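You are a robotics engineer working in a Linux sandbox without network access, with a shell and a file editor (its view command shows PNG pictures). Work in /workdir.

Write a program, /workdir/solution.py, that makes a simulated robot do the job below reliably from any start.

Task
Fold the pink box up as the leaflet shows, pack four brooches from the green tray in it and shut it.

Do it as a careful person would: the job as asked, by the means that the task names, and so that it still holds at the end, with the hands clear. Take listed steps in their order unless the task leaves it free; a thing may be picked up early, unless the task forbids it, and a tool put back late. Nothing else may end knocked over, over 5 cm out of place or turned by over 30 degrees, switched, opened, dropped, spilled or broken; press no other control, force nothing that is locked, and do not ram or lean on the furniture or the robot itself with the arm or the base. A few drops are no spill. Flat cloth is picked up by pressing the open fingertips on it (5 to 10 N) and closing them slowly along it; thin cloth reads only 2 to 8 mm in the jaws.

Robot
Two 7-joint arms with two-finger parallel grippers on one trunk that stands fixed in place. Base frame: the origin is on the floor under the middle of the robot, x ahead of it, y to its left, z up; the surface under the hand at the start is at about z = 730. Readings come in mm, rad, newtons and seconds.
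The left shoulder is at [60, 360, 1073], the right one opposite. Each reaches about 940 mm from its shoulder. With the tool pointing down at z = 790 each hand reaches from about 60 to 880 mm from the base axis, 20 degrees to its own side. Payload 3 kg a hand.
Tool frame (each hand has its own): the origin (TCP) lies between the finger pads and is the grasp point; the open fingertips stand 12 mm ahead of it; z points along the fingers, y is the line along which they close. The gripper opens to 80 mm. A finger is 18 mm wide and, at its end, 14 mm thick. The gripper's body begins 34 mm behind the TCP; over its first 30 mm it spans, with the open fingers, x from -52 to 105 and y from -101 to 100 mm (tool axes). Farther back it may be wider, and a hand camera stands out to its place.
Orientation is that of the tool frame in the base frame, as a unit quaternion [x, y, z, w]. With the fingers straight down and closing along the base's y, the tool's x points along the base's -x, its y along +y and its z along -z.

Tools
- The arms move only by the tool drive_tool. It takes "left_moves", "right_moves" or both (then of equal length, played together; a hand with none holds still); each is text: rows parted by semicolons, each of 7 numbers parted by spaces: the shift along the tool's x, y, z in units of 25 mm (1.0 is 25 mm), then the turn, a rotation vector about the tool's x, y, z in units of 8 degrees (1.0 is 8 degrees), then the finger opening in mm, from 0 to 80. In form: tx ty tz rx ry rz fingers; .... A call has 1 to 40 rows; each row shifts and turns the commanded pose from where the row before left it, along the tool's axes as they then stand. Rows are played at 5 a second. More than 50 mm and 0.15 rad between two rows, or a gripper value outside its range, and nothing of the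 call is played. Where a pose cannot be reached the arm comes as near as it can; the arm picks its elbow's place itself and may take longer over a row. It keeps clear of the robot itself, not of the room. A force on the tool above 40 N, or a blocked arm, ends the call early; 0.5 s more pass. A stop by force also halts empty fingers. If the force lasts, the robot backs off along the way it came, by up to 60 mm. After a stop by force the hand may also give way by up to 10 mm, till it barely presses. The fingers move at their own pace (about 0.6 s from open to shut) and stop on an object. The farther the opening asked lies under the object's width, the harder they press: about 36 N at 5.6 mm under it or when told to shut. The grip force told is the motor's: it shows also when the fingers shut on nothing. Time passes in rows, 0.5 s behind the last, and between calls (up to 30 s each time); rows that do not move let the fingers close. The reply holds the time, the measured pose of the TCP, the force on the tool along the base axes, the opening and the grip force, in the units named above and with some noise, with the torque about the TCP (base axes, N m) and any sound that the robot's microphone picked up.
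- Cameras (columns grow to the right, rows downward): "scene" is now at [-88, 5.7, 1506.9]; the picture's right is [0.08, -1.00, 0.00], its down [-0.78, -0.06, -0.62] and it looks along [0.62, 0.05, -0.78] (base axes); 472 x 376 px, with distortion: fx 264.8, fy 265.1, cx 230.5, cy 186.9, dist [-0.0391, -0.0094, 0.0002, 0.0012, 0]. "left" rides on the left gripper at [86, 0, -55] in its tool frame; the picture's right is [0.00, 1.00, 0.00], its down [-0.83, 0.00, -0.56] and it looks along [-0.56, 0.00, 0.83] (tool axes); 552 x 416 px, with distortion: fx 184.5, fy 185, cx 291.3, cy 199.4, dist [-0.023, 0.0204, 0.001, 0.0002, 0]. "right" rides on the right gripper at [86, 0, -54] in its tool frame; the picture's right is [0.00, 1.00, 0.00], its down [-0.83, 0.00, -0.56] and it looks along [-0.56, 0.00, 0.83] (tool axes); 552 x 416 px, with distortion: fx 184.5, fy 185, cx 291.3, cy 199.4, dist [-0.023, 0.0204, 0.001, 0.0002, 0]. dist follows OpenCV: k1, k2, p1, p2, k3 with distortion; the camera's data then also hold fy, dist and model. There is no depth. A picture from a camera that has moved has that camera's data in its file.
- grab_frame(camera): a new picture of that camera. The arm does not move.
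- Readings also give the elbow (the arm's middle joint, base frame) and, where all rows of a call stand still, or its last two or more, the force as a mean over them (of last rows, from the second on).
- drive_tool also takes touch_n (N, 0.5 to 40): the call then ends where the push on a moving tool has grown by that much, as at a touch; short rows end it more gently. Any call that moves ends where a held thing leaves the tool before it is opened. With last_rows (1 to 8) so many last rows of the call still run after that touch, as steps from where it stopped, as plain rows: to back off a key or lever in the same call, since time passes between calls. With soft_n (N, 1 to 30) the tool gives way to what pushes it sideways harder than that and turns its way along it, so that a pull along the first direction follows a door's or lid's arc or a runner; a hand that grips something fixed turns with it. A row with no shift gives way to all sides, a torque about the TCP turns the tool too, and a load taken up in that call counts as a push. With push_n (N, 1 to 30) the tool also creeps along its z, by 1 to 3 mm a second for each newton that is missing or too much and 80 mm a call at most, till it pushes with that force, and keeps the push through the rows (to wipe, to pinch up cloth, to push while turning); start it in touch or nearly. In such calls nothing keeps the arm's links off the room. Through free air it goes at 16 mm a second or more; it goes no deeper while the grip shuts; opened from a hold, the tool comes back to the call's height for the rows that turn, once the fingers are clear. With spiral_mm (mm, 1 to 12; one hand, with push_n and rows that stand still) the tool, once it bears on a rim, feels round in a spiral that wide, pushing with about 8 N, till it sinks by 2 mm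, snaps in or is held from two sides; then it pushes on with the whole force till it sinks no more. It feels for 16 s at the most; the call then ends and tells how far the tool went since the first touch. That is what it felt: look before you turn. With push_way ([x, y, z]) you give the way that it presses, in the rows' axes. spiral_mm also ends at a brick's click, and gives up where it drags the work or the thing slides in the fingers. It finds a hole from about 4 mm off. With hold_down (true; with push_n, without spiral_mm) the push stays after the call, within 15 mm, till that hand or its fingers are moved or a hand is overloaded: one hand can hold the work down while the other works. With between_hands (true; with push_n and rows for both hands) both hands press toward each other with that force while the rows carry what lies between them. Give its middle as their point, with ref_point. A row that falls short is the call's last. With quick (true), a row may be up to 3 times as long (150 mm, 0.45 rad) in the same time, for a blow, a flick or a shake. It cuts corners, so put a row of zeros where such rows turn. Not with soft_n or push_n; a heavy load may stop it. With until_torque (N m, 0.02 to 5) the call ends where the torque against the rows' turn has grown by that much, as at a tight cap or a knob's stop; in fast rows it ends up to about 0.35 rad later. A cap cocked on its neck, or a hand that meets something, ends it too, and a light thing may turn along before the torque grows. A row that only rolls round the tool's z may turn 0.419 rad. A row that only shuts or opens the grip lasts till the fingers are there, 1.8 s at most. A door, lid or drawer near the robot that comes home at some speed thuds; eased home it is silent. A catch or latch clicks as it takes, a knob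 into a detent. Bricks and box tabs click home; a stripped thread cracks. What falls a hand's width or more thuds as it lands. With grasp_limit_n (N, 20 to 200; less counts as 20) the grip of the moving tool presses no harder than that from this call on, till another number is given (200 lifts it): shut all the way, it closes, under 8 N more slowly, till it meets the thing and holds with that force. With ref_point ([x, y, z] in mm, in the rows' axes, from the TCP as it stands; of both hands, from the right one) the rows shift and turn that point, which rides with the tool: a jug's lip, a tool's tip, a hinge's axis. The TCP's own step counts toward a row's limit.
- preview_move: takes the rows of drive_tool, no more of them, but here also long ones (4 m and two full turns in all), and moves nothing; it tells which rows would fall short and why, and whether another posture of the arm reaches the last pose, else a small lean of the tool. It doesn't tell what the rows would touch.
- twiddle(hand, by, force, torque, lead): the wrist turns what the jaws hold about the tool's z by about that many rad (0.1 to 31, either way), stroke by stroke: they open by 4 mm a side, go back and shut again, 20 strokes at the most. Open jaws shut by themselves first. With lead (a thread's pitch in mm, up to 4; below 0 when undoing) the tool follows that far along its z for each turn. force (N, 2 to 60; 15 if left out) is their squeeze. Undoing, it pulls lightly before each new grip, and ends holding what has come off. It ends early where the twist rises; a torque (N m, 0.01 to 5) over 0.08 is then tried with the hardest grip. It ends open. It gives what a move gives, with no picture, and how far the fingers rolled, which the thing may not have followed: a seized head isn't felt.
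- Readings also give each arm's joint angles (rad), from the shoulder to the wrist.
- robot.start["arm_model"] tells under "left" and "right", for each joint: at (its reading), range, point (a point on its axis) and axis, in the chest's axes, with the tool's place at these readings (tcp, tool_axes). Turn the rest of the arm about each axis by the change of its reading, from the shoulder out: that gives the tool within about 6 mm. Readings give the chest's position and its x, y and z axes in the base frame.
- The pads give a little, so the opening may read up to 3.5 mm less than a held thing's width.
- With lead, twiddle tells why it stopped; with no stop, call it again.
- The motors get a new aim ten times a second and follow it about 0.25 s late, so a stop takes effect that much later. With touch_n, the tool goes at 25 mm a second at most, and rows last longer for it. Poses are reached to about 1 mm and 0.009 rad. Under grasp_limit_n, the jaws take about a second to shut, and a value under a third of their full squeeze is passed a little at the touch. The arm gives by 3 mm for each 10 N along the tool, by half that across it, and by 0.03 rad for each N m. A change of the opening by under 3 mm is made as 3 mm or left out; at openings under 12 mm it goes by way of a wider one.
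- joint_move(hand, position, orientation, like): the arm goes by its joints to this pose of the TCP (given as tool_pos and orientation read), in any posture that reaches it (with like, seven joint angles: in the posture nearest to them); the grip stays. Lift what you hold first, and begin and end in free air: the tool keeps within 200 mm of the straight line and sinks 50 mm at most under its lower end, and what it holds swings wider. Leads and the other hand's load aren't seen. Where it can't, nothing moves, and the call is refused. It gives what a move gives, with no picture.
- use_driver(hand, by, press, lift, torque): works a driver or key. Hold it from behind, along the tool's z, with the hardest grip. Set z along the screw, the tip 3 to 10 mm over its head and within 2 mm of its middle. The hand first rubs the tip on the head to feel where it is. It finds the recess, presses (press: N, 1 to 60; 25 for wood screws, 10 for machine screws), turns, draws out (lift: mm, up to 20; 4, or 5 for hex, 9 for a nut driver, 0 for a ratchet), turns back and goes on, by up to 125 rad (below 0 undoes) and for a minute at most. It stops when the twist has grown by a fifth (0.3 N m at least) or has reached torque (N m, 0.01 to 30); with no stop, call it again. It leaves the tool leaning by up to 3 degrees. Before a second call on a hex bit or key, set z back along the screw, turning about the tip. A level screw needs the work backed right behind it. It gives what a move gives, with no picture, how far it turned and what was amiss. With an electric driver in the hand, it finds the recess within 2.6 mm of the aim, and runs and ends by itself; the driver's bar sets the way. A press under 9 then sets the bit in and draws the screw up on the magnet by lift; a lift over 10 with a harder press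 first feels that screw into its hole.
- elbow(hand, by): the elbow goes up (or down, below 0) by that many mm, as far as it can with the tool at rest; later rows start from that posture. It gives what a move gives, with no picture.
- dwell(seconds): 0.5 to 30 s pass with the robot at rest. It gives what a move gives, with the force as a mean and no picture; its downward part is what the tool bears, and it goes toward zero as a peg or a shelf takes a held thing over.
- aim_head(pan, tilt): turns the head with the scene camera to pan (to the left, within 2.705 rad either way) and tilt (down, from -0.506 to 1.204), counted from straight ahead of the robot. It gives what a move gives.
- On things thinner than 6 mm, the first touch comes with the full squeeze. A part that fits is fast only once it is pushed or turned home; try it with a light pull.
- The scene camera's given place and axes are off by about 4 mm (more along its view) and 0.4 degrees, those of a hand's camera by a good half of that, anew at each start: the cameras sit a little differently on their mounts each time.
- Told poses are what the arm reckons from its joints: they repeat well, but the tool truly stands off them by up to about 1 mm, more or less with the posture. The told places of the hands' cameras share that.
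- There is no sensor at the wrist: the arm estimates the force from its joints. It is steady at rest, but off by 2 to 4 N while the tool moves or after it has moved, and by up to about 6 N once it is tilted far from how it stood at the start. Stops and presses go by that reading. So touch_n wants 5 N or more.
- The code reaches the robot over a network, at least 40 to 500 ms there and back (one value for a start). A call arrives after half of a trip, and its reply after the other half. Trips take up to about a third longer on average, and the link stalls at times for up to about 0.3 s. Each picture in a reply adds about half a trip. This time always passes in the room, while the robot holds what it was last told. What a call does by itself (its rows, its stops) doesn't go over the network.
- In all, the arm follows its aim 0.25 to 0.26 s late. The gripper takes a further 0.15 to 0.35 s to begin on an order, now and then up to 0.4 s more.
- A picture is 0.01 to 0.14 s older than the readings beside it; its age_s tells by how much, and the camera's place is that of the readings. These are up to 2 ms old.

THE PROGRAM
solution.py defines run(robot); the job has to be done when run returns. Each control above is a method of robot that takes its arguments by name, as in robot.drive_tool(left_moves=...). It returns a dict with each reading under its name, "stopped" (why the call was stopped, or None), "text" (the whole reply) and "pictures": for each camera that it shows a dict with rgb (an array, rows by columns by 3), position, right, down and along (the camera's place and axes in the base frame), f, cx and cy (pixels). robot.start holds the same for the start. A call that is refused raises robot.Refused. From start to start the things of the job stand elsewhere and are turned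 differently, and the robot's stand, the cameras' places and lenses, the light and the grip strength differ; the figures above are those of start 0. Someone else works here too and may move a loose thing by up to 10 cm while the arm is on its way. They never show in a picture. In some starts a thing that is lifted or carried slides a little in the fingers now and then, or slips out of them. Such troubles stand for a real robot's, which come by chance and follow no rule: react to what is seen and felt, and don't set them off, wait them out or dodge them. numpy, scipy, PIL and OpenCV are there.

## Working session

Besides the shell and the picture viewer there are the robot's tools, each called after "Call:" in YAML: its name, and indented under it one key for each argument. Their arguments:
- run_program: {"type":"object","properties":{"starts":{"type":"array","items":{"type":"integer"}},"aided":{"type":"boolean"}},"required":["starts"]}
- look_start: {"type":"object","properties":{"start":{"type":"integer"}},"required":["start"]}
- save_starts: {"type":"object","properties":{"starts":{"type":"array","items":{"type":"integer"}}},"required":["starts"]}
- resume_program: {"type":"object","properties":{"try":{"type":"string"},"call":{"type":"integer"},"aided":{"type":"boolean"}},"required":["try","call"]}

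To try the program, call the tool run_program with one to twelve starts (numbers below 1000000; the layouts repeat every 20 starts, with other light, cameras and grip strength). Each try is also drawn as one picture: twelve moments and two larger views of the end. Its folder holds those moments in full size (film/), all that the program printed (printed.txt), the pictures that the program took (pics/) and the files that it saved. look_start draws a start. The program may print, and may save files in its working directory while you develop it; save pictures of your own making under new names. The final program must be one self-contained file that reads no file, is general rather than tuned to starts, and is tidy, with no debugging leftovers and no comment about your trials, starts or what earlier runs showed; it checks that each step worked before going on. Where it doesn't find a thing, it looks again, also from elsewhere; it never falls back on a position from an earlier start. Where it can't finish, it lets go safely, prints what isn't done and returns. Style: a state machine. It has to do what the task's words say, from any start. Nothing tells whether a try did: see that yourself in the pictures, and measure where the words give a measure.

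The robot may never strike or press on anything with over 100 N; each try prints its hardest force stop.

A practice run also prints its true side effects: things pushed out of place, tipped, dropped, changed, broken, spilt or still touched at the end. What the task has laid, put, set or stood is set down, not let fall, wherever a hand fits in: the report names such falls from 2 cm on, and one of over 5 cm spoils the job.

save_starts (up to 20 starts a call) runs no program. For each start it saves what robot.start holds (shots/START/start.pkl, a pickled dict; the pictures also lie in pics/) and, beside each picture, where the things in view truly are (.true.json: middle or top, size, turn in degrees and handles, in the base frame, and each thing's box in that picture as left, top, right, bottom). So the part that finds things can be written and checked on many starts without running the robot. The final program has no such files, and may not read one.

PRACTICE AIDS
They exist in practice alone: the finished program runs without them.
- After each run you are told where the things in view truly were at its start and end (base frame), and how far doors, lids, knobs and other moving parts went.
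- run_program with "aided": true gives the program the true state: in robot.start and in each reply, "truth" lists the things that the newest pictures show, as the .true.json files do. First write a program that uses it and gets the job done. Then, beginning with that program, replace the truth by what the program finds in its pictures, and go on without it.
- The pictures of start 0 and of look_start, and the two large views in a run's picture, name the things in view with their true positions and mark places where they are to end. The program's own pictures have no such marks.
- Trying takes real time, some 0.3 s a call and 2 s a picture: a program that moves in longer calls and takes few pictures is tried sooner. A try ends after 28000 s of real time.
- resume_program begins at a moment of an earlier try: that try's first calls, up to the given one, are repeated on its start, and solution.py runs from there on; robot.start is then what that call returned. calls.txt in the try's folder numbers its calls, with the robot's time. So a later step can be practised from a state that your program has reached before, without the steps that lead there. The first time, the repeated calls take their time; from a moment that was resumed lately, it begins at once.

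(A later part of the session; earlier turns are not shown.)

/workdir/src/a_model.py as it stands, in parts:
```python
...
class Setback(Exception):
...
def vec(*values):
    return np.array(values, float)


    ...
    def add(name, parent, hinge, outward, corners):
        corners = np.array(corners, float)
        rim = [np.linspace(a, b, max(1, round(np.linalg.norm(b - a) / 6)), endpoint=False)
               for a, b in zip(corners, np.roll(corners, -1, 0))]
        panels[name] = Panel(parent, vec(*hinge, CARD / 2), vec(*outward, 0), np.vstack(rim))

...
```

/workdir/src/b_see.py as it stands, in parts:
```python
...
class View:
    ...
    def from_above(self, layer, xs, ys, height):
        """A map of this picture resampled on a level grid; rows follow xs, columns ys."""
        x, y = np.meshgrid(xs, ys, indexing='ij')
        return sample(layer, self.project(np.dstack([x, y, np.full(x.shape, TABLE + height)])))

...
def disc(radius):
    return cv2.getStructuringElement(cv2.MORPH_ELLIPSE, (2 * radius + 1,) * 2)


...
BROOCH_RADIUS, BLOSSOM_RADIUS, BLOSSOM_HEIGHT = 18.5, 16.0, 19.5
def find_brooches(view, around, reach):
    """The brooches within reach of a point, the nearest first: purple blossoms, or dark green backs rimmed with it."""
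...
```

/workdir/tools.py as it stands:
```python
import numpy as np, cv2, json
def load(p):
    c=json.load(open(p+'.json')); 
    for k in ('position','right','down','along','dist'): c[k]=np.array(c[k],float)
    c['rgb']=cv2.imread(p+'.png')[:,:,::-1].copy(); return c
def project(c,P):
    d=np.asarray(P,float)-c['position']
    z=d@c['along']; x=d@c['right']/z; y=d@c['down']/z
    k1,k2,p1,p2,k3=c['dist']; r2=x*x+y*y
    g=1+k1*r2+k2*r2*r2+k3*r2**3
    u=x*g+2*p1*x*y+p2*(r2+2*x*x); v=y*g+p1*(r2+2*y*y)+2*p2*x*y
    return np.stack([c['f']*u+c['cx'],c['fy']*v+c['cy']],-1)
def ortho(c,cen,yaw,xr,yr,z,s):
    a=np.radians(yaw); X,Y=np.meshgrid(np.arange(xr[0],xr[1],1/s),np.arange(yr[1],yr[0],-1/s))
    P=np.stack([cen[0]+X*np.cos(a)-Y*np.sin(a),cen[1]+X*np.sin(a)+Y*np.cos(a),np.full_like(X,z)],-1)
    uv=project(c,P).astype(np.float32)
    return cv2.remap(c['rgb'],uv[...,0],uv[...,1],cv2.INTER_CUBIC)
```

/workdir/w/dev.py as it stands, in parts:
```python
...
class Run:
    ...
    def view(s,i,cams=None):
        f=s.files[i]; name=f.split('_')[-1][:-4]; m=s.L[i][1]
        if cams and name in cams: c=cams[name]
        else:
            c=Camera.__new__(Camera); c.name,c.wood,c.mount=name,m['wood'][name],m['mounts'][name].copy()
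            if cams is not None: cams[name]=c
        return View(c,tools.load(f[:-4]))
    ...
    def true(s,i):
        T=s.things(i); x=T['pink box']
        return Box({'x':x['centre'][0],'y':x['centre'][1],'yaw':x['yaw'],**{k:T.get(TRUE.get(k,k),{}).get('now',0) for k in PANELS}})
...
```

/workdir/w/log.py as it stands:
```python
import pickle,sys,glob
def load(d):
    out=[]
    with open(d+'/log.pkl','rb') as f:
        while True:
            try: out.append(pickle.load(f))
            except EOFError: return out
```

```bash
cd /workdir; cat src/c_arms.py; sed -n 1,330p src/d_job.py
```

```text
# ------------------------------------------------------------------- motion

HANDS = {1: 'left', -1: 'right'}


def lifted(pose, by):
    return pose._replace(position=pose.position + vec(0, 0, by))


class Arms:
    """Drives the hands through waypoints and remembers where each was last sent."""

    def __init__(self, robot):
        self.robot, self.reply, self.clicks = robot, robot.start, 0
        self.aim = {hand: self.measured(hand) for hand in HANDS.values()}

    def measured(self, hand):
        return Pose(vec(*self.reply[f'{hand}_tool_pos']),
                    Rotation.from_quat(self.reply[f'{hand}_orientation']).as_matrix(),
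                    float(np.clip(self.reply[f'{hand}_opening'], 0, 80)))

    def opening(self, hand):
        return self.measured(hand).opening

    def force(self, hand):
        return vec(*self.reply[f'{hand}_contact_force'])

    def lag(self, hand):
        """How far the hand stands off its aim: the arm gives way under load."""
        return self.measured(hand).position - self.aim[hand].position

    def settle(self, *hands):
        """Count further moves of these hands from where they stand."""
        for hand in hands:
            self.aim[hand] = self.measured(hand)._replace(opening=self.aim[hand].opening)

    def path(self, hand, waypoints, step, turn):
        last, poses, first = self.aim[hand], [], waypoints[0]
        if last.axes[:, 0] @ first.axes[:, 0] < -0.5:  # a half turn goes through the middle of the wrist's range
            waypoints = [Pose((last.position + first.position) / 2, DOWN, first.opening), *waypoints]
        for goal in waypoints:
            shift, twist = goal.position - last.position, Rotation.from_matrix(last.axes.T @ goal.axes).as_rotvec()
            count = max(1, int(np.ceil(max(np.linalg.norm(shift) / step,
                                           np.degrees(np.linalg.norm(twist)) / turn) - 1e-6)))
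            poses += [Pose(last.position + shift * share, last.axes @ Rotation.from_rotvec(twist * share).as_matrix(),
                           goal.opening) for share in np.arange(1, count + 1) / count]
            last = goal
        return poses

    def rows(self, hand, poses):
        rows = []
        for last, pose in zip([self.aim[hand], *poses], poses):
            twist = np.degrees(Rotation.from_matrix(last.axes.T @ pose.axes).as_rotvec())
            row = [*(pose.position - last.position) @ last.axes / 25, *twist / 8, pose.opening]
            rows.append(' '.join(f'{number:.5f}' for number in row))
        return '; '.join(rows)

    def move(self, left=(), right=(), step=45, turn=8, may_stop=False, **options):
        """Play the waypoints of both hands together; tell whether they ran to their end."""
        paths = {hand: self.path(hand, waypoints, step, turn)
                 for hand, waypoints in (('left', left), ('right', right)) if waypoints}
        length = max(map(len, paths.values()))
        for first in range(0, length, 40):
            parts = {hand: (path + path[-1:] * length)[first:min(first + 40, length)] for hand, path in paths.items()}
            try:
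                self.reply = self.robot.drive_tool(
                    **{f'{hand}_moves': self.rows(hand, part) for hand, part in parts.items()}, **options)
            except self.robot.Refused as refusal:
                raise Setback(f'a move was refused ({refusal})') from None
            self.clicks += str(self.reply.get('heard')).count('click')
            self.aim.update({hand: part[-1] for hand, part in parts.items()})
            short = [hand for hand in parts
                     if np.linalg.norm(self.lag(hand)) > 5 + 0.8 * np.linalg.norm(self.force(hand))]
            if self.reply['stopped'] or short:
                self.settle(*(HANDS.values() if self.reply['stopped'] and not may_stop else parts))
                if may_stop:
                    return False
                raise Setback(self.reply['stopped'] or f'the {short[0]} hand fell short')
        return True

    def raise_elbow(self):
        """Work near the left shoulder lets that elbow drift inward, in front of the head."""
        if self.reply['left_elbow'][1] < 280:
            try:
                self.reply = self.robot.elbow(hand='left', by=400)
            except self.robot.Refused as refusal:
                print(f'the elbow stays where it is ({refusal})')

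    def one(self, hand, waypoints, **options):
        return self.move(**{hand: waypoints}, **options)

    def grip(self, hand, opening, **options):
        """Set the jaws where the hand stands and tell how wide they ended."""
        self.one(hand, [self.aim[hand]._replace(opening=opening)] * 3, **options)
        return self.opening(hand)


# ------------------------------------------------------------------ the job

BROOCHES = 4
HEAD_AIMS = ((0.3, 0.9), (-0.15, 0.9), (0.1, 0.9), (0.1, 1.1))
LOCKED = dict.fromkeys([*ROLLED, *map(side_name, SIDES), *(ear_name(side, -1) for side in SIDES)], 89.5)
Crease = namedtuple('Crease', 'name depth outward lifter pusher')


class Job:
    """A state machine: each state does one step, and 'assess' looks at the result and picks the next."""

    TRIES = 7

    def __init__(self, robot):
        self.robot, self.arms = robot, Arms(robot)
        over_table = (self.arms.aim['left'].position + self.arms.aim['right'].position) / 2
        self.cameras = {name: Camera(name, shot, over_table) for name, shot in robot.start['pictures'].items()}
        self.box = self.tray = self.table_edge = None
        self.calibrated = False
        self.touched, self.packed = [], []
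        self.tries = Counter()

    def run(self):
        state = (self.survey,)
        while state:
            self.tries[state] += state[0] != self.assess
            if self.tries[state] > self.TRIES:
                return self.give_up()
            try:
                state = state[0](*state[1:])
            except Setback as setback:
                print(f'{state[0].__name__}: {setback}')
                self.let_go()
                state = (self.survey if state[0] in (self.survey, self.calibrate, self.assess) else self.assess,)

    def let_go(self):
        """Set down what is carried, open the jaws and raise both hands."""
        arms = self.arms
        try:
            if self.holds_brooch():
                aim = arms.aim['right']
                arms.move(right=[lifted(aim, TABLE + 19 - aim.position[2])], step=4, touch_n=8, may_stop=True)
                self.release_brooch()
            for hand in HANDS.values():
                if arms.aim[hand].opening < 30 and arms.opening(hand) > 1:
                    arms.grip(hand, arms.opening(hand) + 20, may_stop=True)
            arms.move(**{hand: [lifted(aim, max(0, TABLE + 200 - aim.position[2]))]
                         for hand, aim in arms.aim.items()}, step=15, may_stop=True)
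        except Setback as setback:
            print(f'let_go: {setback}')

    def give_up(self):
        self.let_go()
        steps = (('the box is not folded up', self.box and self.locked() and self.box['back wall'] > 15),
                 (f'only {len(self.packed)} of {BROOCHES} brooches are packed', len(self.packed) >= BROOCHES),
                 ('the lid is not shut', self.box and self.shut()))
        print('Not done:', '; '.join(what for what, done in steps if not done))

    # ---- looking

    def view(self, name):
        return View(self.cameras[name], self.robot.grab_frame(camera=name)['pictures'][name])

    def survey(self):
        """Find the box, the tray and the table's edge in the head's picture; look elsewhere if that failed."""
        attempt = self.tries[self.survey,]
        if attempt > 1:
            self.arms.move(**{hand: [Pose(vec(520, side * 430, TABLE + 300), DOWN, 80)] for side, hand in HANDS.items()})
            self.arms.raise_elbow()
            pan, tilt = HEAD_AIMS[attempt % len(HEAD_AIMS)]
            self.robot.aim_head(pan=pan, tilt=tilt)
        view = self.view('scene')
        table_edge, tray = find_table_edge(view), find_tray(view)
        guess = self.box or Box({'x': table_edge + 200, 'y': 0, 'yaw': 0})
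        box = fit_box([view], search_box([view], guess, 400, range(-180, 180, 4)), {}, reaches=(4, 3, 3))
        if agreement([view], box) < 0.5 or not len(tray):
            raise Setback('the box or the tray is not in sight')
        self.table_edge, self.tray, self.box = table_edge, tray, box
        return (self.assess if self.calibrated else self.calibrate,)

    def parked(self, axes=across(-1, 20)):
        return self.box.tool((-20, -200, 160), axes)

    def make_way(self):
        self.arms.move(left=[self.box.tool((0, 300, 210), across(1, 0))])

    def overview(self):
        """Both hands' pictures of the box, the left one from above the part being worked on."""
        at_lid = self.locked() and self.box['back wall'] < 15
        above = self.box.tool((0, 160 if at_lid else 50, 210), across(1, 0))
        self.arms.move(right=[self.parked()])
        self.arms.move(left=[above])
        self.arms.raise_elbow()
        return [self.view('left'), self.view('right')]

    def locate(self):
        """Fit the box to new pictures; where it has moved far, look again from the new place."""
        for _ in range(3):
            views = self.overview()
            box = track_box(views, self.box, self.touched)
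            if misfit(views[0], box) < 1 and agreement(views, box) > 0.55:
                self.box, moved = box, np.linalg.norm(box.origin - self.box.origin)
                if moved < 40:
                    self.touched = []
                    return views
            else:
                self.box = self.box.changed({key: box[key] for key in ('x', 'y', 'yaw')})
        raise Setback('the box is not where it was')

    def confirm(self, hand='left'):
        """A last look before the touch: someone may have moved the box."""
        if misfit(self.view(hand), self.box, 7) > 1:
            raise Setback('the box has been moved')

    def calibrate(self):
        """Learn how the hands' cameras sit, from pictures of the flat blank taken from opposite sides."""
        cameras, views = [self.cameras[hand] for hand in HANDS.values()], []
        self.make_way()
        for pose in (self.box.tool((-10, -50, 190), DOWN), self.parked()):
            self.arms.move(right=[pose])
            views.append(self.view('right'))
        for point, axes in (((0, 70, 210), across(-1, 0)), ((-10, 70, 210), DOWN), ((0, 50, 210), across(1, 0))):
            self.arms.move(left=[self.box.tool(point, axes)])
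            views.append(self.view('left'))
        box = search_box(views[-1:], self.box, 130, range(-30, 31, 3))
        box = fit_box(views, box, {}, cameras, reaches=(18, 12, 8, 5, 3, 3))
        if min(agreement([view], box) for view in views) < 0.7:
            for camera in cameras:
                camera.mount = np.zeros(6)
            raise Setback('the pictures of the blank disagree')
        self.box, self.calibrated = box, True
        return self.decide()

    # ---- deciding

    def locked(self):
        return self.box['front wall'] > 70

    def shut(self):
        return self.box['back wall'] > 80 and self.box['lid'] > 80

    def assess(self):
        views = self.locate()
        if self.locked():
            self.box = self.box.changed(LOCKED)
        if self.locked() and self.box['lid'] < 30:
            self.packed = self.brooches_inside(views[0])
        return self.decide()

    def decide(self):
        """The first step that is not done yet."""
        box = self.box
        if self.holds_brooch():
            return self.stow_brooch, len(self.packed)
        if box['back wall'] < 15 and not self.well_placed():
            return (self.slide_box if self.locked() else self.slide_blank,)
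        if not self.locked():
            for side in SIDES:
                ears_in = max(box[ear_name(side, end)] for end in ENDS) > 20
                if box[side_name(side)] < 75 - 3 * self.tries[self.fold_side, side] and not ears_in:
                    return self.fold_side, side
            for side in SIDES:
                for end in (-1, 1):
                    if box[ear_name(side, end)] < 50:
                        return self.fold_ear, side, end
            return (self.lock_front,)
        for side in SIDES:
            if self.arms.clicks < 2 and not self.tries[self.press_tabs, side]:
                return self.press_tabs, side
        if box['back wall'] < 15:
            for side in SIDES:
                if box[wing_name(side)] < 82:
                    return self.fold_wing, side
            if box['flap'] < 55:
                return (self.fold_flap,)
            return (self.raise_back_wall,)
        if len(self.packed) < BROOCHES:
            return self.fetch_brooch, len(self.packed)
        if not self.shut():
            return (self.shut_lid,)
        print('The box is folded, packed and shut.')
        return None

    def expect(self, folds):
        self.touched += [name for name in folds if name not in self.touched]
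        self.box = self.box.changed(folds)

    # ---- placing the box

    def work_place(self):
        """Square to the table's near edge, where both hands reach it, and clear of the tray."""
        least_x, least_y, room = (430, 90, 110) if self.locked() else (452, 160, 240)
        x = max(least_x, self.table_edge + 100)
        in_the_way = self.tray[self.tray[:, 0] < x + 160, 1]
        return self.box.changed({'x': x, 'y': max([least_y, *in_the_way + room]), 'yaw': 0})

    def well_placed(self):
        slack = 2 if self.box[side_name(1)] > 5 and not self.locked() or self.box[wing_name(1)] > 5 else 1
        shift = np.abs(self.work_place().origin - self.box.origin)
        return shift[0] < 12 * slack and shift[1] < 20 * slack and abs(self.box['yaw']) < 4 * slack

    def way_to_work_place(self):
        """The box's places on the way there, in short steps; it moves toward the tray last."""
        goal, places = self.work_place(), [self.box]
        for target in (goal.changed({'y': max(self.box['y'], goal['y'])}), goal):
            start = places[-1]
            count = int(np.linalg.norm(target.origin - start.origin) / 20 + abs(target['yaw'] - start['yaw']) / 5)
            places += [start.changed({key: start[key] + share * (target[key] - start[key]) for key in ('x', 'y', 'yaw')})
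                       for share in np.linspace(0, 1, count + 2)[1:]]
        return places

    def slide_blank(self):
        """Press on both ends of the blank and draw it to its work place."""
        arms, places = self.arms, self.way_to_work_place()

        def touch(boxes, z, deeper=(0, 0)):
            return {HANDS[end]: [box.tool((0, v, z - more), across(end, 24), (9, 0, 12)) for box in boxes]
                    for end, v, more in zip(HANDS, (190, -150), deeper)}

        arms.move(**touch(places[:1], 70))
        self.confirm()
        arms.move(**touch(places[:1], 11), step=20)
        arms.settle('left', 'right')
        arms.move(**touch(places[:1], -1), step=3)
        deeper = [np.clip(2.5 - arms.lag(hand)[2], -3, 2) for hand in HANDS.values()]
        arms.move(**touch(places, -1, deeper), may_stop=True)
        self.box = min(places, key=lambda box: sum(np.linalg.norm(poses[0].position - arms.aim[hand].position)
                                                   for hand, poses in touch([box], 0).items()))
        arms.move(**{hand: [lifted(aim, 95)] for hand, aim in arms.aim.items()}, step=20)
        return (self.assess,)

    def hold_front(self, box, opening, up=0, tip=0):
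        """The right hand's pose astride the locked front wall, with the box tipped up about that wall's foot."""
        turned = turn_about((1, 0, 0), tip)
        return box.tool(vec(0, -73, 0) + turned @ vec(0, 5, 34 + up), turned @ DOWN, (0, 0, 0), opening)

    def slide_box(self):
        """Take the box by its front wall and draw it to its work place."""
        arms, places = self.arms, self.way_to_work_place()
        self.make_way()
        arms.move(right=[self.hold_front(self.box, 30, 90), self.hold_front(self.box, 30, 60)])
        self.confirm('right')
        arms.settle('right')
        arms.move(right=[self.hold_front(self.box, 30)], step=20)
        self.pinch_wall('right')
        arms.move(right=[self.hold_front(box, 0) for box in places])
        self.box = places[-1]
        arms.grip('right', 30)
        arms.move(right=[self.hold_front(self.box, 30, 70)], step=20)
        return (self.assess,)

    # ---- creasing a panel

    def skim_height(self, crease):
        """Touch the card beside the hinge, to learn at what aim the fingertip just clears the table."""
        arms, at = self.arms, crease.lifter
        arms.move(left=[at(-14, 10)], step=30)
        arms.settle('left')
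        arms.move(left=[at(-14, 0)], step=2)
        skim = arms.lag('left')[2] - CARD + 1
        arms.move(left=[at(-14, 8), at(crease.depth + 9, 8)], step=12)
        return skim

    def lift_edge(self, crease, skim):
        """Feel for a flat panel's free edge, and lift it on the fingertip until the fold has set."""
        arms, depth, at = self.arms, crease.depth, crease.lifter
        z = skim - arms.lag('left')[2]
        arms.move(left=[at(depth + 9, z + 2), at(depth + 7, z)], step=1.5)
        free_lag, free_force, push = arms.lag('left'), arms.force('left'), 0
        for out in np.arange(depth + 5, depth - 13, -2):
            if push < 3:
                z -= 0.6 * np.clip(z + arms.lag('left')[2] - skim, -1, 1)
            arms.move(left=[at(out, z)], step=2)
            push = (arms.force('left') - free_force + 4.5 * (arms.lag('left') - free_lag)) @ crease.outward / 2
            if push > 7:
                break
        else:
            raise Setback(f'the edge of the {crease.name} was not felt')
        give = arms.lag('left') @ crease.outward
        hinge = out + give - depth
        arms.move(left=[at(*on_panel(hinge, depth - np.interp(angle, [0, 12, 56], [3.5, 4.5, 5]), angle, z))
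                        for angle in (0, 2, *range(6, 57, 5))])
        arms.move(left=[at(*on_panel(hinge, depth + 9, 50)), at(hinge + depth + 18, 30)], step=8)
        return hinge - 1

    def crease(self, crease, holder, press, finish):
        """Fold a panel up and past its place, for it springs back, while the right hand holds the card down."""
        arms, depth, at = self.arms, crease.depth, crease.pusher
        flat = self.box[crease.name] < 18
        arms.move(left=[crease.lifter(-14, 80) if flat else at(depth + 18, 80)],
                  right=[self.parked(self.box.axes.T @ holder.axes)])
        self.confirm()
        self.touched.append(crease.name)
        skim = self.skim_height(crease) if flat else None
        arms.move(right=[lifted(holder, 100), lifted(holder, 50), lifted(holder, 25), lifted(holder, 8)])
        arms.settle('right')
        arms.move(right=[lifted(holder, -press)], step=3)
        hinge = self.lift_edge(crease, skim) if flat else 0
        arms.move(left=[at(hinge + depth + out, z) for out, z in ((18, 24), (11, 12), (8, 4), (0, 4))], step=8)
        arms.move(left=[at(*on_panel(hinge, depth - 1.5, angle, -12)) for angle in range(24, 73, 6)])
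        finish(hinge)
        arms.move(right=[lifted(holder, 10), lifted(holder, 100)], step=25)

    def sideways(self, name, side, hinge, depth, lift_at, push_at):
        box = self.box

        def finger(v):
            return lambda out, z: box.tool((side * (hinge + out), v, z), across(1, 24), (9, -14 * side, 12))

        return Crease(name, depth, box.axes[:, 0] * side, finger(lift_at), finger(push_at))

    def fold_side(self, side):
        crease = self.sideways(side_name(side), side, SIDE_HINGE, SIDE_HEIGHT, 25, 55)
        holder = self.box.tool((-28 * side, -55, CARD), along(-1, 22), (0, -14, 12))

        def finish(hinge):
            arc = [crease.pusher(*on_panel(hinge, np.interp(angle, [90, 140], [37, 42]), angle))
                   for angle in range(80, 166, 5)]
            self.arms.move(left=arc + arc[-2:-7:-1] + arc[-5:] + arc[-1:] * 3)
            self.arms.move(left=[*arc[-3::-2], crease.pusher(hinge + 25, 45), crease.pusher(hinge + 25, 90)], step=12)

        self.crease(crease, holder, 12, finish)
        self.expect({crease.name: 79, **{ear_name(side, end): -10 for end in ENDS}})
        return (self.assess,)

    def lid_holder(self, side=1):
        return self.box.tool((-12 * side, 150, CARD), across(-1, 24), (8, 0, 12))

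    def fold_wing(self, side):
        crease = self.sideways(wing_name(side), side, WING_HINGE, WING_DEPTH, 216, 216)
```

```bash
cd /workdir; sed -n 330,720p src/d_job.py; cat src/z_dev.py
```

```text
        crease = self.sideways(wing_name(side), side, WING_HINGE, WING_DEPTH, 216, 216)
        depth, z = WING_DEPTH, 0.66 * WING_DEPTH

        def finish(hinge):
            for step, points in ((5, [(0, z), (-depth / 2, z), (-depth - 3, z - 3)]),
                                 (3, [(-depth - 3, 6)]),
                                 (10, [(-depth - 3, z), (-depth / 2, depth), (0, depth + 12), (0, 90)])):
                self.arms.move(left=[crease.pusher(hinge + out, up) for out, up in points], step=step)

        self.crease(crease, self.lid_holder(side), 10.5, finish)
        self.expect({crease.name: 90})
        return (self.assess,)

    def fold_flap(self):
        """The flap is left a little open, so that it will bear on the front wall and keep the lid shut."""
        box, z = self.box, 0.66 * FLAP_DEPTH

        def lifter(out, z):
            return box.tool((40, FLAP_HINGE + out, z), DOWN, (0, -14, 12))

        def pusher(out, z):
            return box.tool((40, FLAP_HINGE + out, z), across(1, np.interp(out, [-30, 0], [24, 0])), (-9, 0, 12))

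        def finish(hinge):
            self.arms.move(left=[pusher(hinge - 26.9, z)], step=3)
            self.arms.move(left=[pusher(hinge + FLAP_DEPTH, z), pusher(hinge + FLAP_DEPTH, 90)], step=10)

        self.crease(Crease('flap', FLAP_DEPTH, box.axes[:, 1], lifter, pusher), self.lid_holder(), 10.5, finish)
        self.expect({'flap': 70})
        return (self.assess,)

    # ---- ears and front wall

    def pinch_wall(self, hand):
        if not 0.3 < self.arms.grip(hand, 0) < 12:
            raise Setback('the wall is not between the jaws')

    def fold_ear(self, side, end):
        """One hand holds the side wall; the other sweeps the ear inward, its free finger outside the wall."""
        arms, box, sweeper, holder = self.arms, self.box, HANDS[end], HANDS[-end]

        def hold(z, opening):
            return box.tool((side * SIDE_HINGE, -end * 38, z), across(-end, 20), (0, 0, 0), opening)

        def finger(u, v, z, opening):
            return box.tool((side * u, end * v, z), across(end, 20), (0, -side * end * (opening / 2 + 7), 12), opening)

        def sweep(angle, z=16):
            inward, outward = 40 * way(angle)[::-1]
            return finger(SIDE_HINGE - inward, EAR_HINGE + outward, z, np.interp(angle, [-20, 20, 90], [14, 20, 56]))

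        above = {sweeper: sweep(-80, 90), holder: hold(95, 44)}
        arms.move(left=[above['left']], may_stop=True)
        arms.move(right=[above['right']])
        self.confirm()
        self.touched.append(ear_name(side, end))
        arms.settle('left', 'right')
        arms.move(**{sweeper: [sweep(-80)], holder: [hold(34, 44)]}, step=20)
        self.pinch_wall(holder)
        arms.one(sweeper, [sweep(angle) for angle in range(-70, 131, 10)])
        if end == 1:
            arms.one(sweeper, [finger(70, 42, 16, 6)] * 3, step=5)
            arms.one(sweeper, [sweep(130)] * 3, step=20)
        arms.one(sweeper, [*map(sweep, (120, 105, 90, 75, 60)), sweep(60, 90)], step=20)
        arms.one(holder, [hold(34, 44)] * 3 + [hold(95, 44)], step=15)
        self.expect({ear_name(side, end): 90 if end == 1 else 74})
        return (self.assess,)

    def lock_front(self):
        """Raise the front wall against the ears, roll the inner wall over them and press its tabs home."""
        self.arms.clicks = 0
        if self.box['wall top'] + self.box['inner wall'] < 80:
            self.raise_front_wall()
        else:
            self.right_front_wall()
        self.roll_inner_wall()
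        self.expect({name: angle for name, angle in LOCKED.items() if 'ear' not in name})
        return (self.assess,)

    def rolling(self, angle):
        """One finger lays the inner wall over to this slope, while the other backs the front wall."""
        lean, normal = np.interp(angle, [-60, -10, 90], [0, 22, 25]), way(angle + 90)
        hinge = vec(-WALL_HINGE, 50.5) + 7 * way(np.clip(angle, 0, 90))
        pad = (hinge + np.interp(angle, [-60, -15], [44.5, 33]) * way(angle)
               + normal * (1.5 + 7 * abs(way(lean) @ normal)) - 7 * way(lean))
        opening = np.clip((pad[0] + 73.5) / way(lean)[0], 40 if angle > 10 else 0, 80) if angle < 70 else 20
        return self.box.tool((TAB, *pad), along(-1, lean), (0, opening / 2, 12), opening)

    def raise_front_wall(self):
        """Tip the box by its far side, slip a finger under the front wall and swing that up."""
        arms, box = self.arms, self.box

        def hold(z, opening):
            return box.tool((82, 40, z), across(1, 22), (0, 0, 0), opening)

        def finger(v, z, lean):
            return box.tool((TAB, v, z), along(-1, lean), (0, 14, 12))

        def raising(angle):
            out, up = 103 * way(angle)
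            return finger(-WALL_HINGE - out - np.interp(angle, [10, 40], [1, 0]), up - 10.5,
                          np.interp(angle, [10, 40], [5, 25]))

        arms.move(left=[hold(95, 44)], right=[finger(-195, 120, 5), finger(-195, 70, 5)])
        self.confirm()
        self.touched += ROLLED
        arms.settle('left', 'right')
        arms.move(left=[hold(34, 44)], right=[finger(-190, 15, 5)], step=20)
        self.pinch_wall('left')
        arms.move(left=[hold(54, 0)], right=[finger(-186, 4, 5)], step=5)
        arms.move(right=[raising(8)], step=3)
        arms.move(left=[hold(z, 0) for z in np.linspace(52, 33, 8)], right=[raising(a) for a in range(9, 31, 3)])
        arms.move(right=[raising(angle) for angle in range(33, 76, 3)])
        arms.move(right=[finger(-72.5, 82, 25)], step=4)
        arms.move(right=[self.rolling(angle) for angle in range(85, -1, -5)])
        arms.move(left=[hold(34, 44)] * 3 + [hold(90, 44), box.tool((82, 150, 120), across(1, 22), opening=44)], step=25)

    def right_front_wall(self):
        """Push a front wall that is already curled over back upright, against the other hand's hold."""
        arms, box = self.arms, self.box

        def hold(z, opening):
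            return box.tool((82, 40, z), across(1, 22), (0, 0, 0), opening)

        def finger(v, z):
            return box.tool((TAB, v, z), along(-1, 25), (0, -31, 12), 62)

        arms.move(left=[hold(95, 44)], right=[finger(-115, 120), finger(-115, 80)])
        self.confirm()
        self.touched += ROLLED
        arms.settle('left', 'right')
        arms.move(left=[hold(34, 44)], right=[finger(-115, 40)], step=20)
        self.pinch_wall('left')
        arms.move(right=[finger(-90, 40), finger(-73.5, 38), self.rolling(0)], step=4)
        arms.move(left=[hold(34, 44)] * 3 + [hold(90, 44), box.tool((82, 150, 120), across(1, 22), opening=44)], step=25)

    def over_tab(self, v, z, opening, side=1):
        return self.box.tool((side * TAB, v, z), DOWN, opening=opening)

    def roll_inner_wall(self):
        """Swing the inner wall down and squeeze it against the front wall; its tabs slide over the base."""
        arms, jaws = self.arms, self.over_tab
        for first in (-5, -35):
            arc = [self.rolling(angle) for angle in range(first, first - 30, -5)]
            if not arms.move(right=arc, may_stop=True):
                arms.move(right=arc[-1:], step=5)
        for z in (15, 10, 8, 8, 8):
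            arms.move(right=[jaws(-68, z, 0)] * 4, step=3, may_stop=True)
            print('   roll opening', arms.opening('right'))
            if 7 < arms.opening('right') < 10.7:
                break
            arms.move(right=[jaws(-62, z, 22)] * 4 + [jaws(-62, min(z, 10), 22)], step=3, may_stop=True)
        else:
            arms.grip('right', 70, may_stop=True)
            raise Setback('the inner wall did not come upright')
        arms.move(right=[jaws(-67, z, 12.5)] * 3, may_stop=True)
        for z in (8, 6, 4, 2, 0, -2):
            arms.move(right=[jaws(-67, z, 12.5)], step=2, may_stop=True)
            if arms.clicks >= 2:
                break
        arms.move(right=[jaws(-67, 8, 12.5)] + [jaws(-67, 8, 40)] * 3 + [jaws(-67, 75, 40)], step=15)

    def press_tabs(self, side):
        """Press on the wall's top, over one of the tabs, until both have clicked into the base."""
        arms = self.arms
        self.make_way()
        self.touched += ROLLED
        arms.move(right=[self.over_tab(-66, 110, 0, side), self.over_tab(-66, 75, 0, side)])
        arms.move(right=[self.over_tab(-66, 75, 0, side)] + [self.over_tab(-66, 58, 0, side)], step=20)
        for z in (42, 38):
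            arms.move(right=[self.over_tab(-66, z, 0, side)], step=2)
            print('   press', arms.force('right'), arms.clicks)
            if arms.clicks >= 2:
                break
        arms.move(right=[self.over_tab(-66, z, 0, side) for z in (58, 110)], step=15)
        return (self.assess,)

    def raise_back_wall(self):
        """Tip the box by its front wall, slip a finger under the lid and swing lid and back wall up."""
        arms, box = self.arms, self.box

        def hold(tip, opening, up=0):
            return self.hold_front(box, opening, up, tip)

        def finger(v, z):
            return box.tool((100, v, z), across(1, 30), (-9, 0, 12), 80)

        def swing(angle):
            return finger(*vec(WALL_HINGE, 1.5) + np.interp(angle, [12, 60, 80], [168, 158, 150]) * way(angle))

        arms.move(left=[finger(285, 100)], right=[hold(0, 30, 90), hold(0, 30, 60)])
        self.confirm()
        self.touched += ['back wall', 'lid']
        arms.settle('left', 'right')
        arms.move(left=[finger(285, 35)], right=[hold(0, 30)], step=20)
        self.pinch_wall('right')
        arms.move(right=[hold(tip, 0) for tip in range(2, 16, 2)])
        arms.move(left=[finger(236, 35)], step=15)
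        arms.move(right=[hold(tip, 0) for tip in range(12, -1, -2)])
        arms.move(left=[swing(angle) for angle in range(16, 73, 4)])
        arms.move(left=[finger(v, z) for v, z in ((100, 120), (92, 90), (84, 65), (78, 60), (70, 58))], step=8)
        arms.move(left=[finger(100, 90), finger(160, 120), finger(230, 130), finger(250, 220)], step=15)
        arms.move(right=[hold(0, 30)] * 3 + [hold(0, 30, 70)], step=20)
        self.expect({'back wall': 36, 'lid': 0})
        return (self.assess,)

    # ---- packing

    def is_inside(self, place):
        u, v, _ = self.box.to_box(place)
        return abs(u) < SIDE_HINGE and abs(v) < WALL_HINGE

    def brooches_inside(self, view):
        return [self.box.to_box(place)[:2] for place in find_brooches(view, self.box.origin, 110)
                if self.is_inside(place)]

    def holds_brooch(self):
        return self.arms.aim['right'].opening < 10 and 17 < self.arms.opening('right') < 42

    def loose_brooches(self, view, around, reach):
        return [place for place in find_brooches(view, around, reach)
                if not self.is_inside(place) and place[0] > self.table_edge]

    def search_brooches(self):
        """Look down on the tray, and failing that round about it, for brooches that are not in the box."""
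        tray = vec(*self.tray.mean(0), TABLE)
        for over in (tray, (tray + self.box.origin) / 2, self.box.origin, tray - vec(0, 120, 0)):
            self.arms.move(right=[fingers_down(over, 190, 48)])
            for name, reach in (('right', 220), ('scene', 300)):
                places = self.loose_brooches(self.view(name), over, reach)
                if places:
                    return places
        raise Setback('no loose brooch is in sight')

    def finger_room(self, place, yaw, places):
        """How far the open fingers stay from the other brooches and from the box."""
        room = [12]
        for finger in (place + turn_about((0, 0, 1), yaw) @ vec(0, 31 * side, 0) for side in SIDES):
            room += [np.linalg.norm(other - finger) - BROOCH_RADIUS - 10 for other in places if other is not place]
            room.append(max(np.abs(self.box.to_box(finger)[:2]) - (SIDE_HINGE, WALL_HINGE)) - 22)
        return min(room)

    def fetch_brooch(self, number):
        """Take the brooch with the most room round it, after a close look on the way."""
        arms, yaws = self.arms, (0, 30, -30, 60, 90, -60)
        self.make_way()
        places = self.search_brooches()
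        place = max(places, key=lambda place: max(self.finger_room(place, yaw, places) for yaw in yaws))
        for _ in range(4):
            arms.move(right=[fingers_down(place + vec(25, 0, 0), 70, 48)])
            aimed, places = place, self.loose_brooches(self.view('right'), place, 130)
            if not places:
                break
            place = places[0]
            if np.linalg.norm(place - aimed) < 12:
                return self.grasp_brooch(place, max(yaws, key=lambda yaw: self.finger_room(place, yaw, places)), number)
        raise Setback('the brooch is not where it was')

    def grasp_brooch(self, place, yaw, number):
        arms = self.arms
        arms.settle('right')
        arms.move(right=[fingers_down(place, 62, 48, yaw), fingers_down(place, 36, 48, yaw)], step=20)
        arms.move(right=[fingers_down(place, 11, 48, yaw)], step=6)
        if arms.lag('right')[2] > 4:
            raise Setback('a finger has come down on something')
        arms.grip('right', 0)
        arms.move(right=[fingers_down(place, 42, 0, yaw)], step=12)
        if not self.holds_brooch():
            raise Setback('the brooch is not between the jaws')
        return self.stow_brooch, number

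    def free_place(self):
        """A place in the box, and the tool's axes there, with room for a brooch and both fingers."""
        sideways = [(0, 33), (0, -22)] + [(u, v) for u in (0, -24, 24) for v in range(-28, 34, 10)]
        lengthways = [(u, v) for v in (5, -8) for u in (44, -44, 22, -22)]
        places = [(vec(*at), across(-1, 0)) for at in sideways[:2]] + [(vec(*at), DOWN) for at in lengthways]
        places += [(vec(*at), across(-1, 0)) for at in sideways[2:]]

        def room(place):
            at, finger = place[0], 30 * place[1][:2, 1]
            return min([2] + [np.linalg.norm(other - spot) - BROOCH_RADIUS - size for other in self.packed
                              for spot, size in ((at, BROOCH_RADIUS), (at + finger, 10), (at - finger, 10))])

        return max(places, key=room)

    def stow_brooch(self, number):
        """Carry the brooch low up to the box, lift it over the front wall and set it down inside."""
        arms, (at, axes) = self.arms, self.free_place()

        def carry(*waypoints, step=30):
            arms.move(right=[self.box.tool(point, axes) for point in waypoints], step=step)
            if not self.holds_brooch():
                raise Setback('the brooch has slipped out')

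        self.make_way()
        if self.box.to_box(arms.aim['right'].position)[1] < -140:
            carry((20, -125, 42), (20, -115, 76), (*at, 76))
        else:
            arms.move(right=[lifted(arms.aim['right'], 34)], step=15)
            carry((*at, 76))
        if misfit(self.view('right'), self.box, 12) > 1 and self.tries[self.stow_brooch, number] % 2:
            return (self.assess,)
        arms.settle('right')
        carry((*at, 30), step=15)
        arms.move(right=[self.box.tool((*at, 9.5), axes)], step=4, touch_n=8, may_stop=True)
        self.release_brooch()
        arms.move(right=[lifted(arms.aim['right'], 70)], step=20)
        return (self.assess,)

    def release_brooch(self):
        """Open wider than the brooch's back, which is broader than the blossom that the jaws hold."""
        self.arms.grip('right', max(2 * BROOCH_RADIUS, self.arms.opening('right')) + 10, may_stop=True)

    # ---- shutting

    def shut_lid(self):
        """The left hand swings the lid over; the right one steadies the box, then tucks the flap in."""
        arms, box = self.arms, self.box
        foot = vec(WALL_HINGE, 1.5)
        hinge = foot + WALL_HEIGHT * way(89)

        def swing(angle, radius):
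            return box.tool((0, *foot + radius * way(angle)), along(1, 40), (0, -54, 12), 80)

        def push(angle):
            clear = 1.5 + max(0, 14 * way(140 - angle)[1])
            point = hinge + np.interp(angle, [95, 110, 135], [108, 98, 78]) * way(angle) + clear * way(angle - 90)
            return box.tool((6, *point), along(1, 40), (0, -40, 12), 80)

        def straddle(angle):
            back = foot + 40 * way(89) + 1.5 * way(-1)
            depth = 1.5 + (hinge - back) @ way(angle - 90)
            return box.tool((6, *back), along(1, 180 - angle + np.degrees(np.arcsin(depth / 80))), (0, 40, 12), 80)

        def steady(z, v=-68):
            return box.tool((0, v, z), across(-1, 40), (9, -47, 12), 80)

        def finger(v, z):
            return box.tool((-8, v, z), across(-1, 30), (-9, -47, 12), 80)

        def tuck(angle, fold, radius=24):
            return finger(*hinge + LID_LENGTH * way(angle) + radius * way(angle + fold) + 1.5 * way(angle + fold - 90))

        lead = box['back wall'] + box['lid'] * 0.7 - 9
        arms.move(left=[box.tool((0, 330, 210), along(1, 40), opening=80), swing(lead + 5, 215)],
                  right=[steady(140), steady(75)])
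        self.confirm('right')
        self.touched += ['back wall', 'lid']
        arms.settle('left', 'right')
        arms.move(left=[swing(lead, 168)], right=[steady(58)], step=15)
        arms.move(right=[steady(45)], step=3)
        arms.move(left=[swing(angle, np.interp(angle, [27, 60, 80], [168, 162, 160]))
                        for angle in np.arange(88, min(lead, 84), -4)[::-1]])
        arms.move(left=[push(angle) for angle in range(95, 136, 5)], step=10)
        arms.move(left=[straddle(angle) for angle in (140, 144, 148, 150)], step=4)
        arms.move(right=[steady(56), steady(66, -95), finger(-95, 100)], step=10)
        arms.move(left=[straddle(154)], right=[tuck(152, 60)], step=5)
        arms.move(right=[tuck(152, fold) for fold in range(67, 113, 5)], step=3)
        closing = range(154, 169, 2)
        arms.move(left=[straddle(angle + 2) for angle in closing],
                  right=[tuck(angle, 113, np.interp(angle, [152, 168], [26, 17])) for angle in closing])
        arms.move(right=[finger(-80, 70), finger(-140, 100)], step=8)
        arms.move(left=[straddle(angle) for angle in range(172, 186, 2)], step=2)
        end = arms.aim['left']
        arms.move(left=[end._replace(position=end.position + box.axes @ shift)
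                        for shift in (vec(0, 2, 4), vec(0, 4, 8), vec(0, 20, 70))], step=10)
        self.expect({'back wall': 90, 'lid': 92})
        self.box = self.box.changed({'flap': 88})
        return (self.assess,)


def fingers_down(place, height, opening, yaw=0):
    """The pose with the fingertips this high over a place on the table."""
    return Pose(place + vec(0, 0, height + 12), turn_about((0, 0, 1), yaw) @ DOWN, opening)


def on_panel(hinge, radius, angle, up=0):
    """Outward and upward place of a point on the underside of a panel that stands at this angle."""
    cos, sin = way(angle)
    return hinge + radius * cos + sin, 1.5 + radius * sin - 1.5 * cos + up


def run(robot):
    Job(robot).run()


# ---- development wrapper
import pickle
np.set_printoptions(precision=1, suppress=True, linewidth=220)
TRUE = {'far side': 'right side', 'near side': 'left side', 'far front ear': 'right front ear', 'far back ear': 'right back ear',
        'near front ear': 'left front ear', 'near back ear': 'left back ear', 'far wing': 'right lid wing', 'near wing': 'left lid wing',
        'flap': 'lid flap'}
short = lambda k: ''.join(w[0] for w in k.split()) if ' ' in k else k


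class Logged:
    def __init__(s, r): s.r, s.start, s.Refused, s.n, s.truth, s.job = r, r.start, r.Refused, 0, {}, None; s.note(r.start)
    def note(s, reply):
        for x in reply.get('truth') or []: s.truth[x['name'].replace('pink box ', '')] = x
        s.t = reply.get('t', getattr(s, 't', 0))
    def __getattr__(s, name):
        def call(**kw):
            reply = getattr(s.r, name)(**kw); s.n += 1; s.note(reply)
            with open('log.pkl', 'ab') as f:
                pickle.dump(({k: v for k, v in reply.items() if k != 'pictures'},
                             {'call': name, 'n': s.n, 'aim': {h: tuple(p) for h, p in s.job.arms.aim.items()}, 'box': s.job.box and s.job.box.state,
                              'touched': list(s.job.touched), 'edge': s.job.table_edge, 'tray': s.job.tray, 'packed': s.job.packed, 'mounts': {k: c.mount for k, c in s.job.cameras.items()},
                              'wood': {k: c.wood for k, c in s.job.cameras.items()}}), f)
            return reply
        return call


def run(robot):
    r = Logged(robot)
    if RESUME: robot.start['pictures'] = {}
    job = r.job = Job(r)
    if RESUME:
        for k, (wood, mount) in RESUME['cameras'].items():
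            c = job.cameras[k] = Camera.__new__(Camera); c.name, c.wood, c.mount = k, vec(*wood), vec(*mount)
        job.box = Box(RESUME['box']); job.calibrated = True; job.touched = RESUME['touched']; job.packed = []; job.arms.clicks = 2 * job.locked()
        job.table_edge = RESUME['edge']; job.tray = np.array(RESUME['tray'])
        first = [job.survey]
        job.survey = lambda: (setattr(job, 'survey', first[0]), (job.assess,))[1]
    def report(tag):
        b, T = job.box, r.truth; x = T.get('pink box'); s = '[%d t%.0f] %s' % (r.n, r.t, tag)
        if x: s += ' true %.0f %.0f y%.0f err %.1f %.1f %.1f |' % (*x['centre'][:2], x['yaw'], b['x'] - x['centre'][0], b['y'] - x['centre'][1], b['yaw'] - x['yaw'])
        else: s += ' at %.0f %.0f y%.1f |' % (b['x'], b['y'], b['yaw'])
        for k in PANELS:
            t = T.get(TRUE.get(k, k), {}).get('now', 0)
            if abs(t) > 1 or abs(b[k]) > 1: s += ' %s %.0f/%.0f' % (short(k), b[k], t)
        print(s)
    seen = []; overview = job.overview
    def overviewing():
        seen[:] = overview(); return list(seen)
    job.overview = overviewing
    decide = job.decide
    def deciding():
        state = decide()
        report('%s m%.1f a%.2f' % (state and ' '.join([state[0].__name__, *map(str, state[1:])]), misfit(seen[0], job.box) if seen else -1, agreement(seen, job.box) if seen else -1))
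        if job.packed: print('    packed', np.array(job.packed).tolist() and np.round(job.packed).tolist())
        if state and STOP and state[0].__name__ == STOP: return None
        return state
    job.decide = deciding
    try: job.run()
    except SystemExit: pass
    print({k: c.mount for k, c in job.cameras.items()}, job.table_edge)
```

```bash
cd /workdir/w; cat dev.py; cat > fb.py <<'EOF'
from dev import *
R=Run('059_start1')
for n in (386,407,410):
    v=R.view(n)
    print(n, v.camera.name, [p[:2].round() for p in find_brooches(v,vec(520,-40),300)])
v=R.view(407)
cell=1.5
xs,ys=(np.arange(m-150,m+150,cell) for m in (470,-20))
rgb=np.dstack([v.from_above(v.shot['rgb'][...,k].astype(np.float32),xs,ys,BLOSSOM_HEIGHT) for k in range(3)])
purple, green, light = (v.from_above(layer * v.clear, xs, ys, BLOSSOM_HEIGHT) for layer in (v.purple, v.green, v.green * v.light[..., 1]))
def mean(layer, radius):
    shape = np.float32(disc(round(radius / cell)))
    return cv2.filter2D(layer, -1, shape / shape.sum())
backs = green * ((mean(green, 40) < 0.3) | (light * mean(green, 40) < 0.7 * mean(light, 40)))
im=np.hstack([rgb,np.dstack([purple*255,green*128,backs*255])]).astype(np.uint8)
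cv2.imwrite('o.png',cv2.resize(im[...,::-1],None,fx=3,fy=3,interpolation=cv2.INTER_NEAREST))
EOF
python3 fb.py
```

```text
import sys,time,pickle,glob,json; sys.path[:0]=['/workdir','/workdir/w']
exec(''.join(open('/workdir/src/'+f).read() for f in ('a_model.py','b_see.py','c_arms.py','d_job.py')))
from log import load
import tools
np.set_printoptions(precision=1,suppress=True,linewidth=200)
TRUE = {'far side': 'right side', 'near side': 'left side', 'far front ear': 'right front ear', 'far back ear': 'right back ear',
        'near front ear': 'left front ear', 'near back ear': 'left back ear', 'far wing': 'right lid wing', 'near wing': 'left lid wing','flap': 'lid flap'}
def rundir(r): return sorted(glob.glob('/workdir/runs/%s*'%r))[0]
def draw(view,box,reach=3,s=2):
    im=cv2.resize(view.shot['rgb'],None,fx=s,fy=s,interpolation=cv2.INTER_CUBIC)
    m,n=rim_pixels(view,box); idx,nn,e,o=match_edges(view,box,reach); k=(s-1)/2
    for p in m: cv2.circle(im,tuple(np.clip(np.round((p*s+k)*8),-9e4,9e4).astype(int)),5,(0,0,255),-1,cv2.LINE_AA,3)
    for p,d in zip(m[idx],o): cv2.circle(im,tuple(np.round((p*s+k)*8).astype(int)),11,(0,255,0) if abs(d)<1.5 else (255,0,0),-1,cv2.LINE_AA,3)
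    return im
class Run:
    def __init__(s,r):
        s.d=rundir(r); s.L=load(s.d); fs=sorted(f for f in glob.glob(s.d+'/pics/*.png') if '/000_' not in f)
        s.grabs=[i for i,(a,m) in enumerate(s.L) if m['call']=='grab_frame']
        s.files=dict(zip(s.grabs,fs[len(fs)-len(s.grabs):]))
    def view(s,i,cams=None):
        f=s.files[i]; name=f.split('_')[-1][:-4]; m=s.L[i][1]
        if cams and name in cams: c=cams[name]
        else:
            c=Camera.__new__(Camera); c.name,c.wood,c.mount=name,m['wood'][name],m['mounts'][name].copy()
            if cams is not None: cams[name]=c
        return View(c,tools.load(f[:-4]))
    def box(s,i): return Box(s.L[min(i,len(s.L)-1)][1]['box'])
    def things(s,i):
        T={}
        for a,m in s.L[:i+1]:
            for x in a.get('truth') or []: T[x['name'].replace('pink box ','')]=x
        return T
    def true(s,i):
        T=s.things(i); x=T['pink box']
        return Box({'x':x['centre'][0],'y':x['centre'][1],'yaw':x['yaw'],**{k:T.get(TRUE.get(k,k),{}).get('now',0) for k in PANELS}})
def save(ims,cols=2):
    ims=list(ims); h=max(i.shape[0] for i in ims); w=max(i.shape[1] for i in ims)
    ims=[np.pad(i,((0,h-i.shape[0]),(0,w-i.shape[1]),(0,0))) for i in ims]
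    while len(ims)%cols: ims.append(np.zeros_like(ims[0]))
    cv2.imwrite('/workdir/w/o.png',np.vstack([np.hstack(ims[k:k+cols]) for k in range(0,len(ims),cols)])[:,:,::-1])
386 right [array([452., -18.]), array([435.,  95.]), array([434., 149.])]
407 right [array([398., -48.]), array([435.,  93.]), array([435., 147.])]
410 right [array([393., -47.]), array([434.,  95.]), array([433., 149.])]
```

View /workdir/w/o.png

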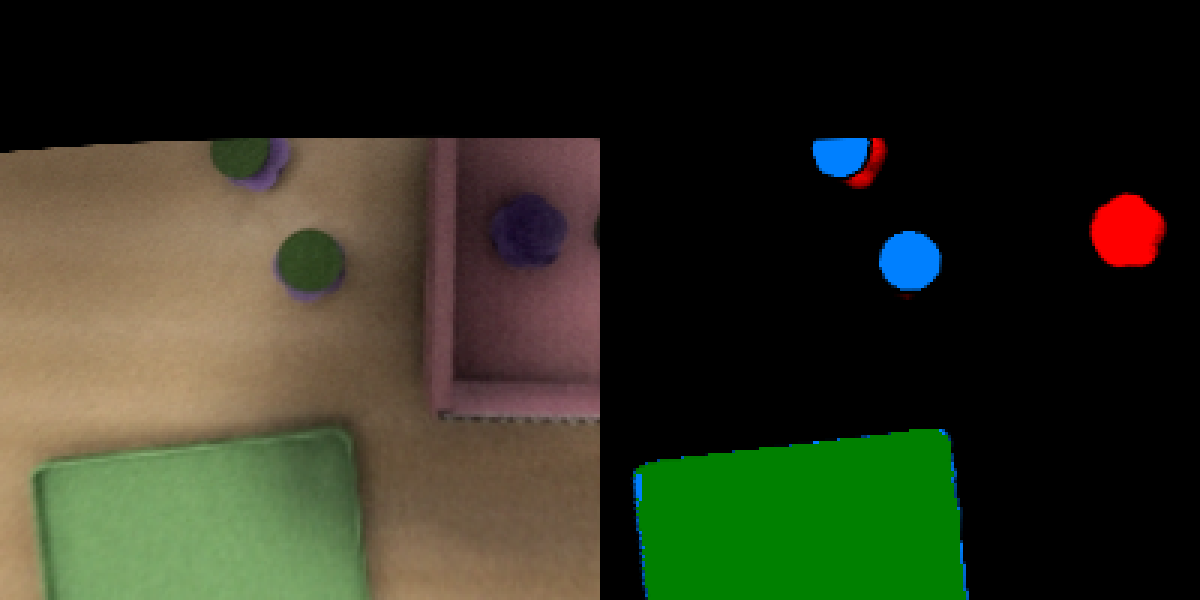

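```bash
cd /workdir; python3 - <<'EOF'
import json,glob,collections
for s in range(20):
    fs=glob.glob(f'shots/{s}/**/*.true.json',recursive=True)
    names=set()
    for f in fs:
        d=json.load(open(f))
        d=d if isinstance(d,list) else d.get('things',d)
        for x in d: 
            if not x['name'].startswith('pink box'): names.add(x['name'])
    print(s,sorted(names))
EOF
```

```text
0 ['box leaflet', 'brooch', 'green tray', 'pink t-shirt']
1 ['box leaflet', 'brooch', 'green tray']
2 ['brooch', 'green tray']
3 ['brooch', 'green tray']
4 ['box leaflet', 'brooch', 'green tray']
5 ['box leaflet', 'brooch', 'green tray']
6 ['brooch', 'green tray']
7 ['brooch', 'green tray']
8 ['brooch']
9 ['box leaflet', 'brooch', 'green tray']
10 ['brooch']
11 ['box leaflet', 'brooch', 'green tray']
12 ['brooch', 'green tray']
13 ['brooch', 'green tray']
14 ['brooch', 'green tray']
15 ['brooch', 'green tray']
16 ['brooch', 'green tray']
17 ['box leaflet', 'brooch', 'green tray']
18 ['box leaflet', 'brooch', 'green tray']
19 ['brooch']
```

```bash
cd /workdir; python3 - <<'EOF'
import cv2,glob,numpy as np
ims=[cv2.imread(glob.glob(f'shots/{s}/**/*scene.png',recursive=True)[0]) for s in range(20)]
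ims=[cv2.resize(i,(378,300)) for i in ims]
cv2.imwrite('w/o.png',np.vstack([np.hstack(ims[k:k+5]) for k in range(0,20,5)]))
EOF
```

```text
(no output)
```

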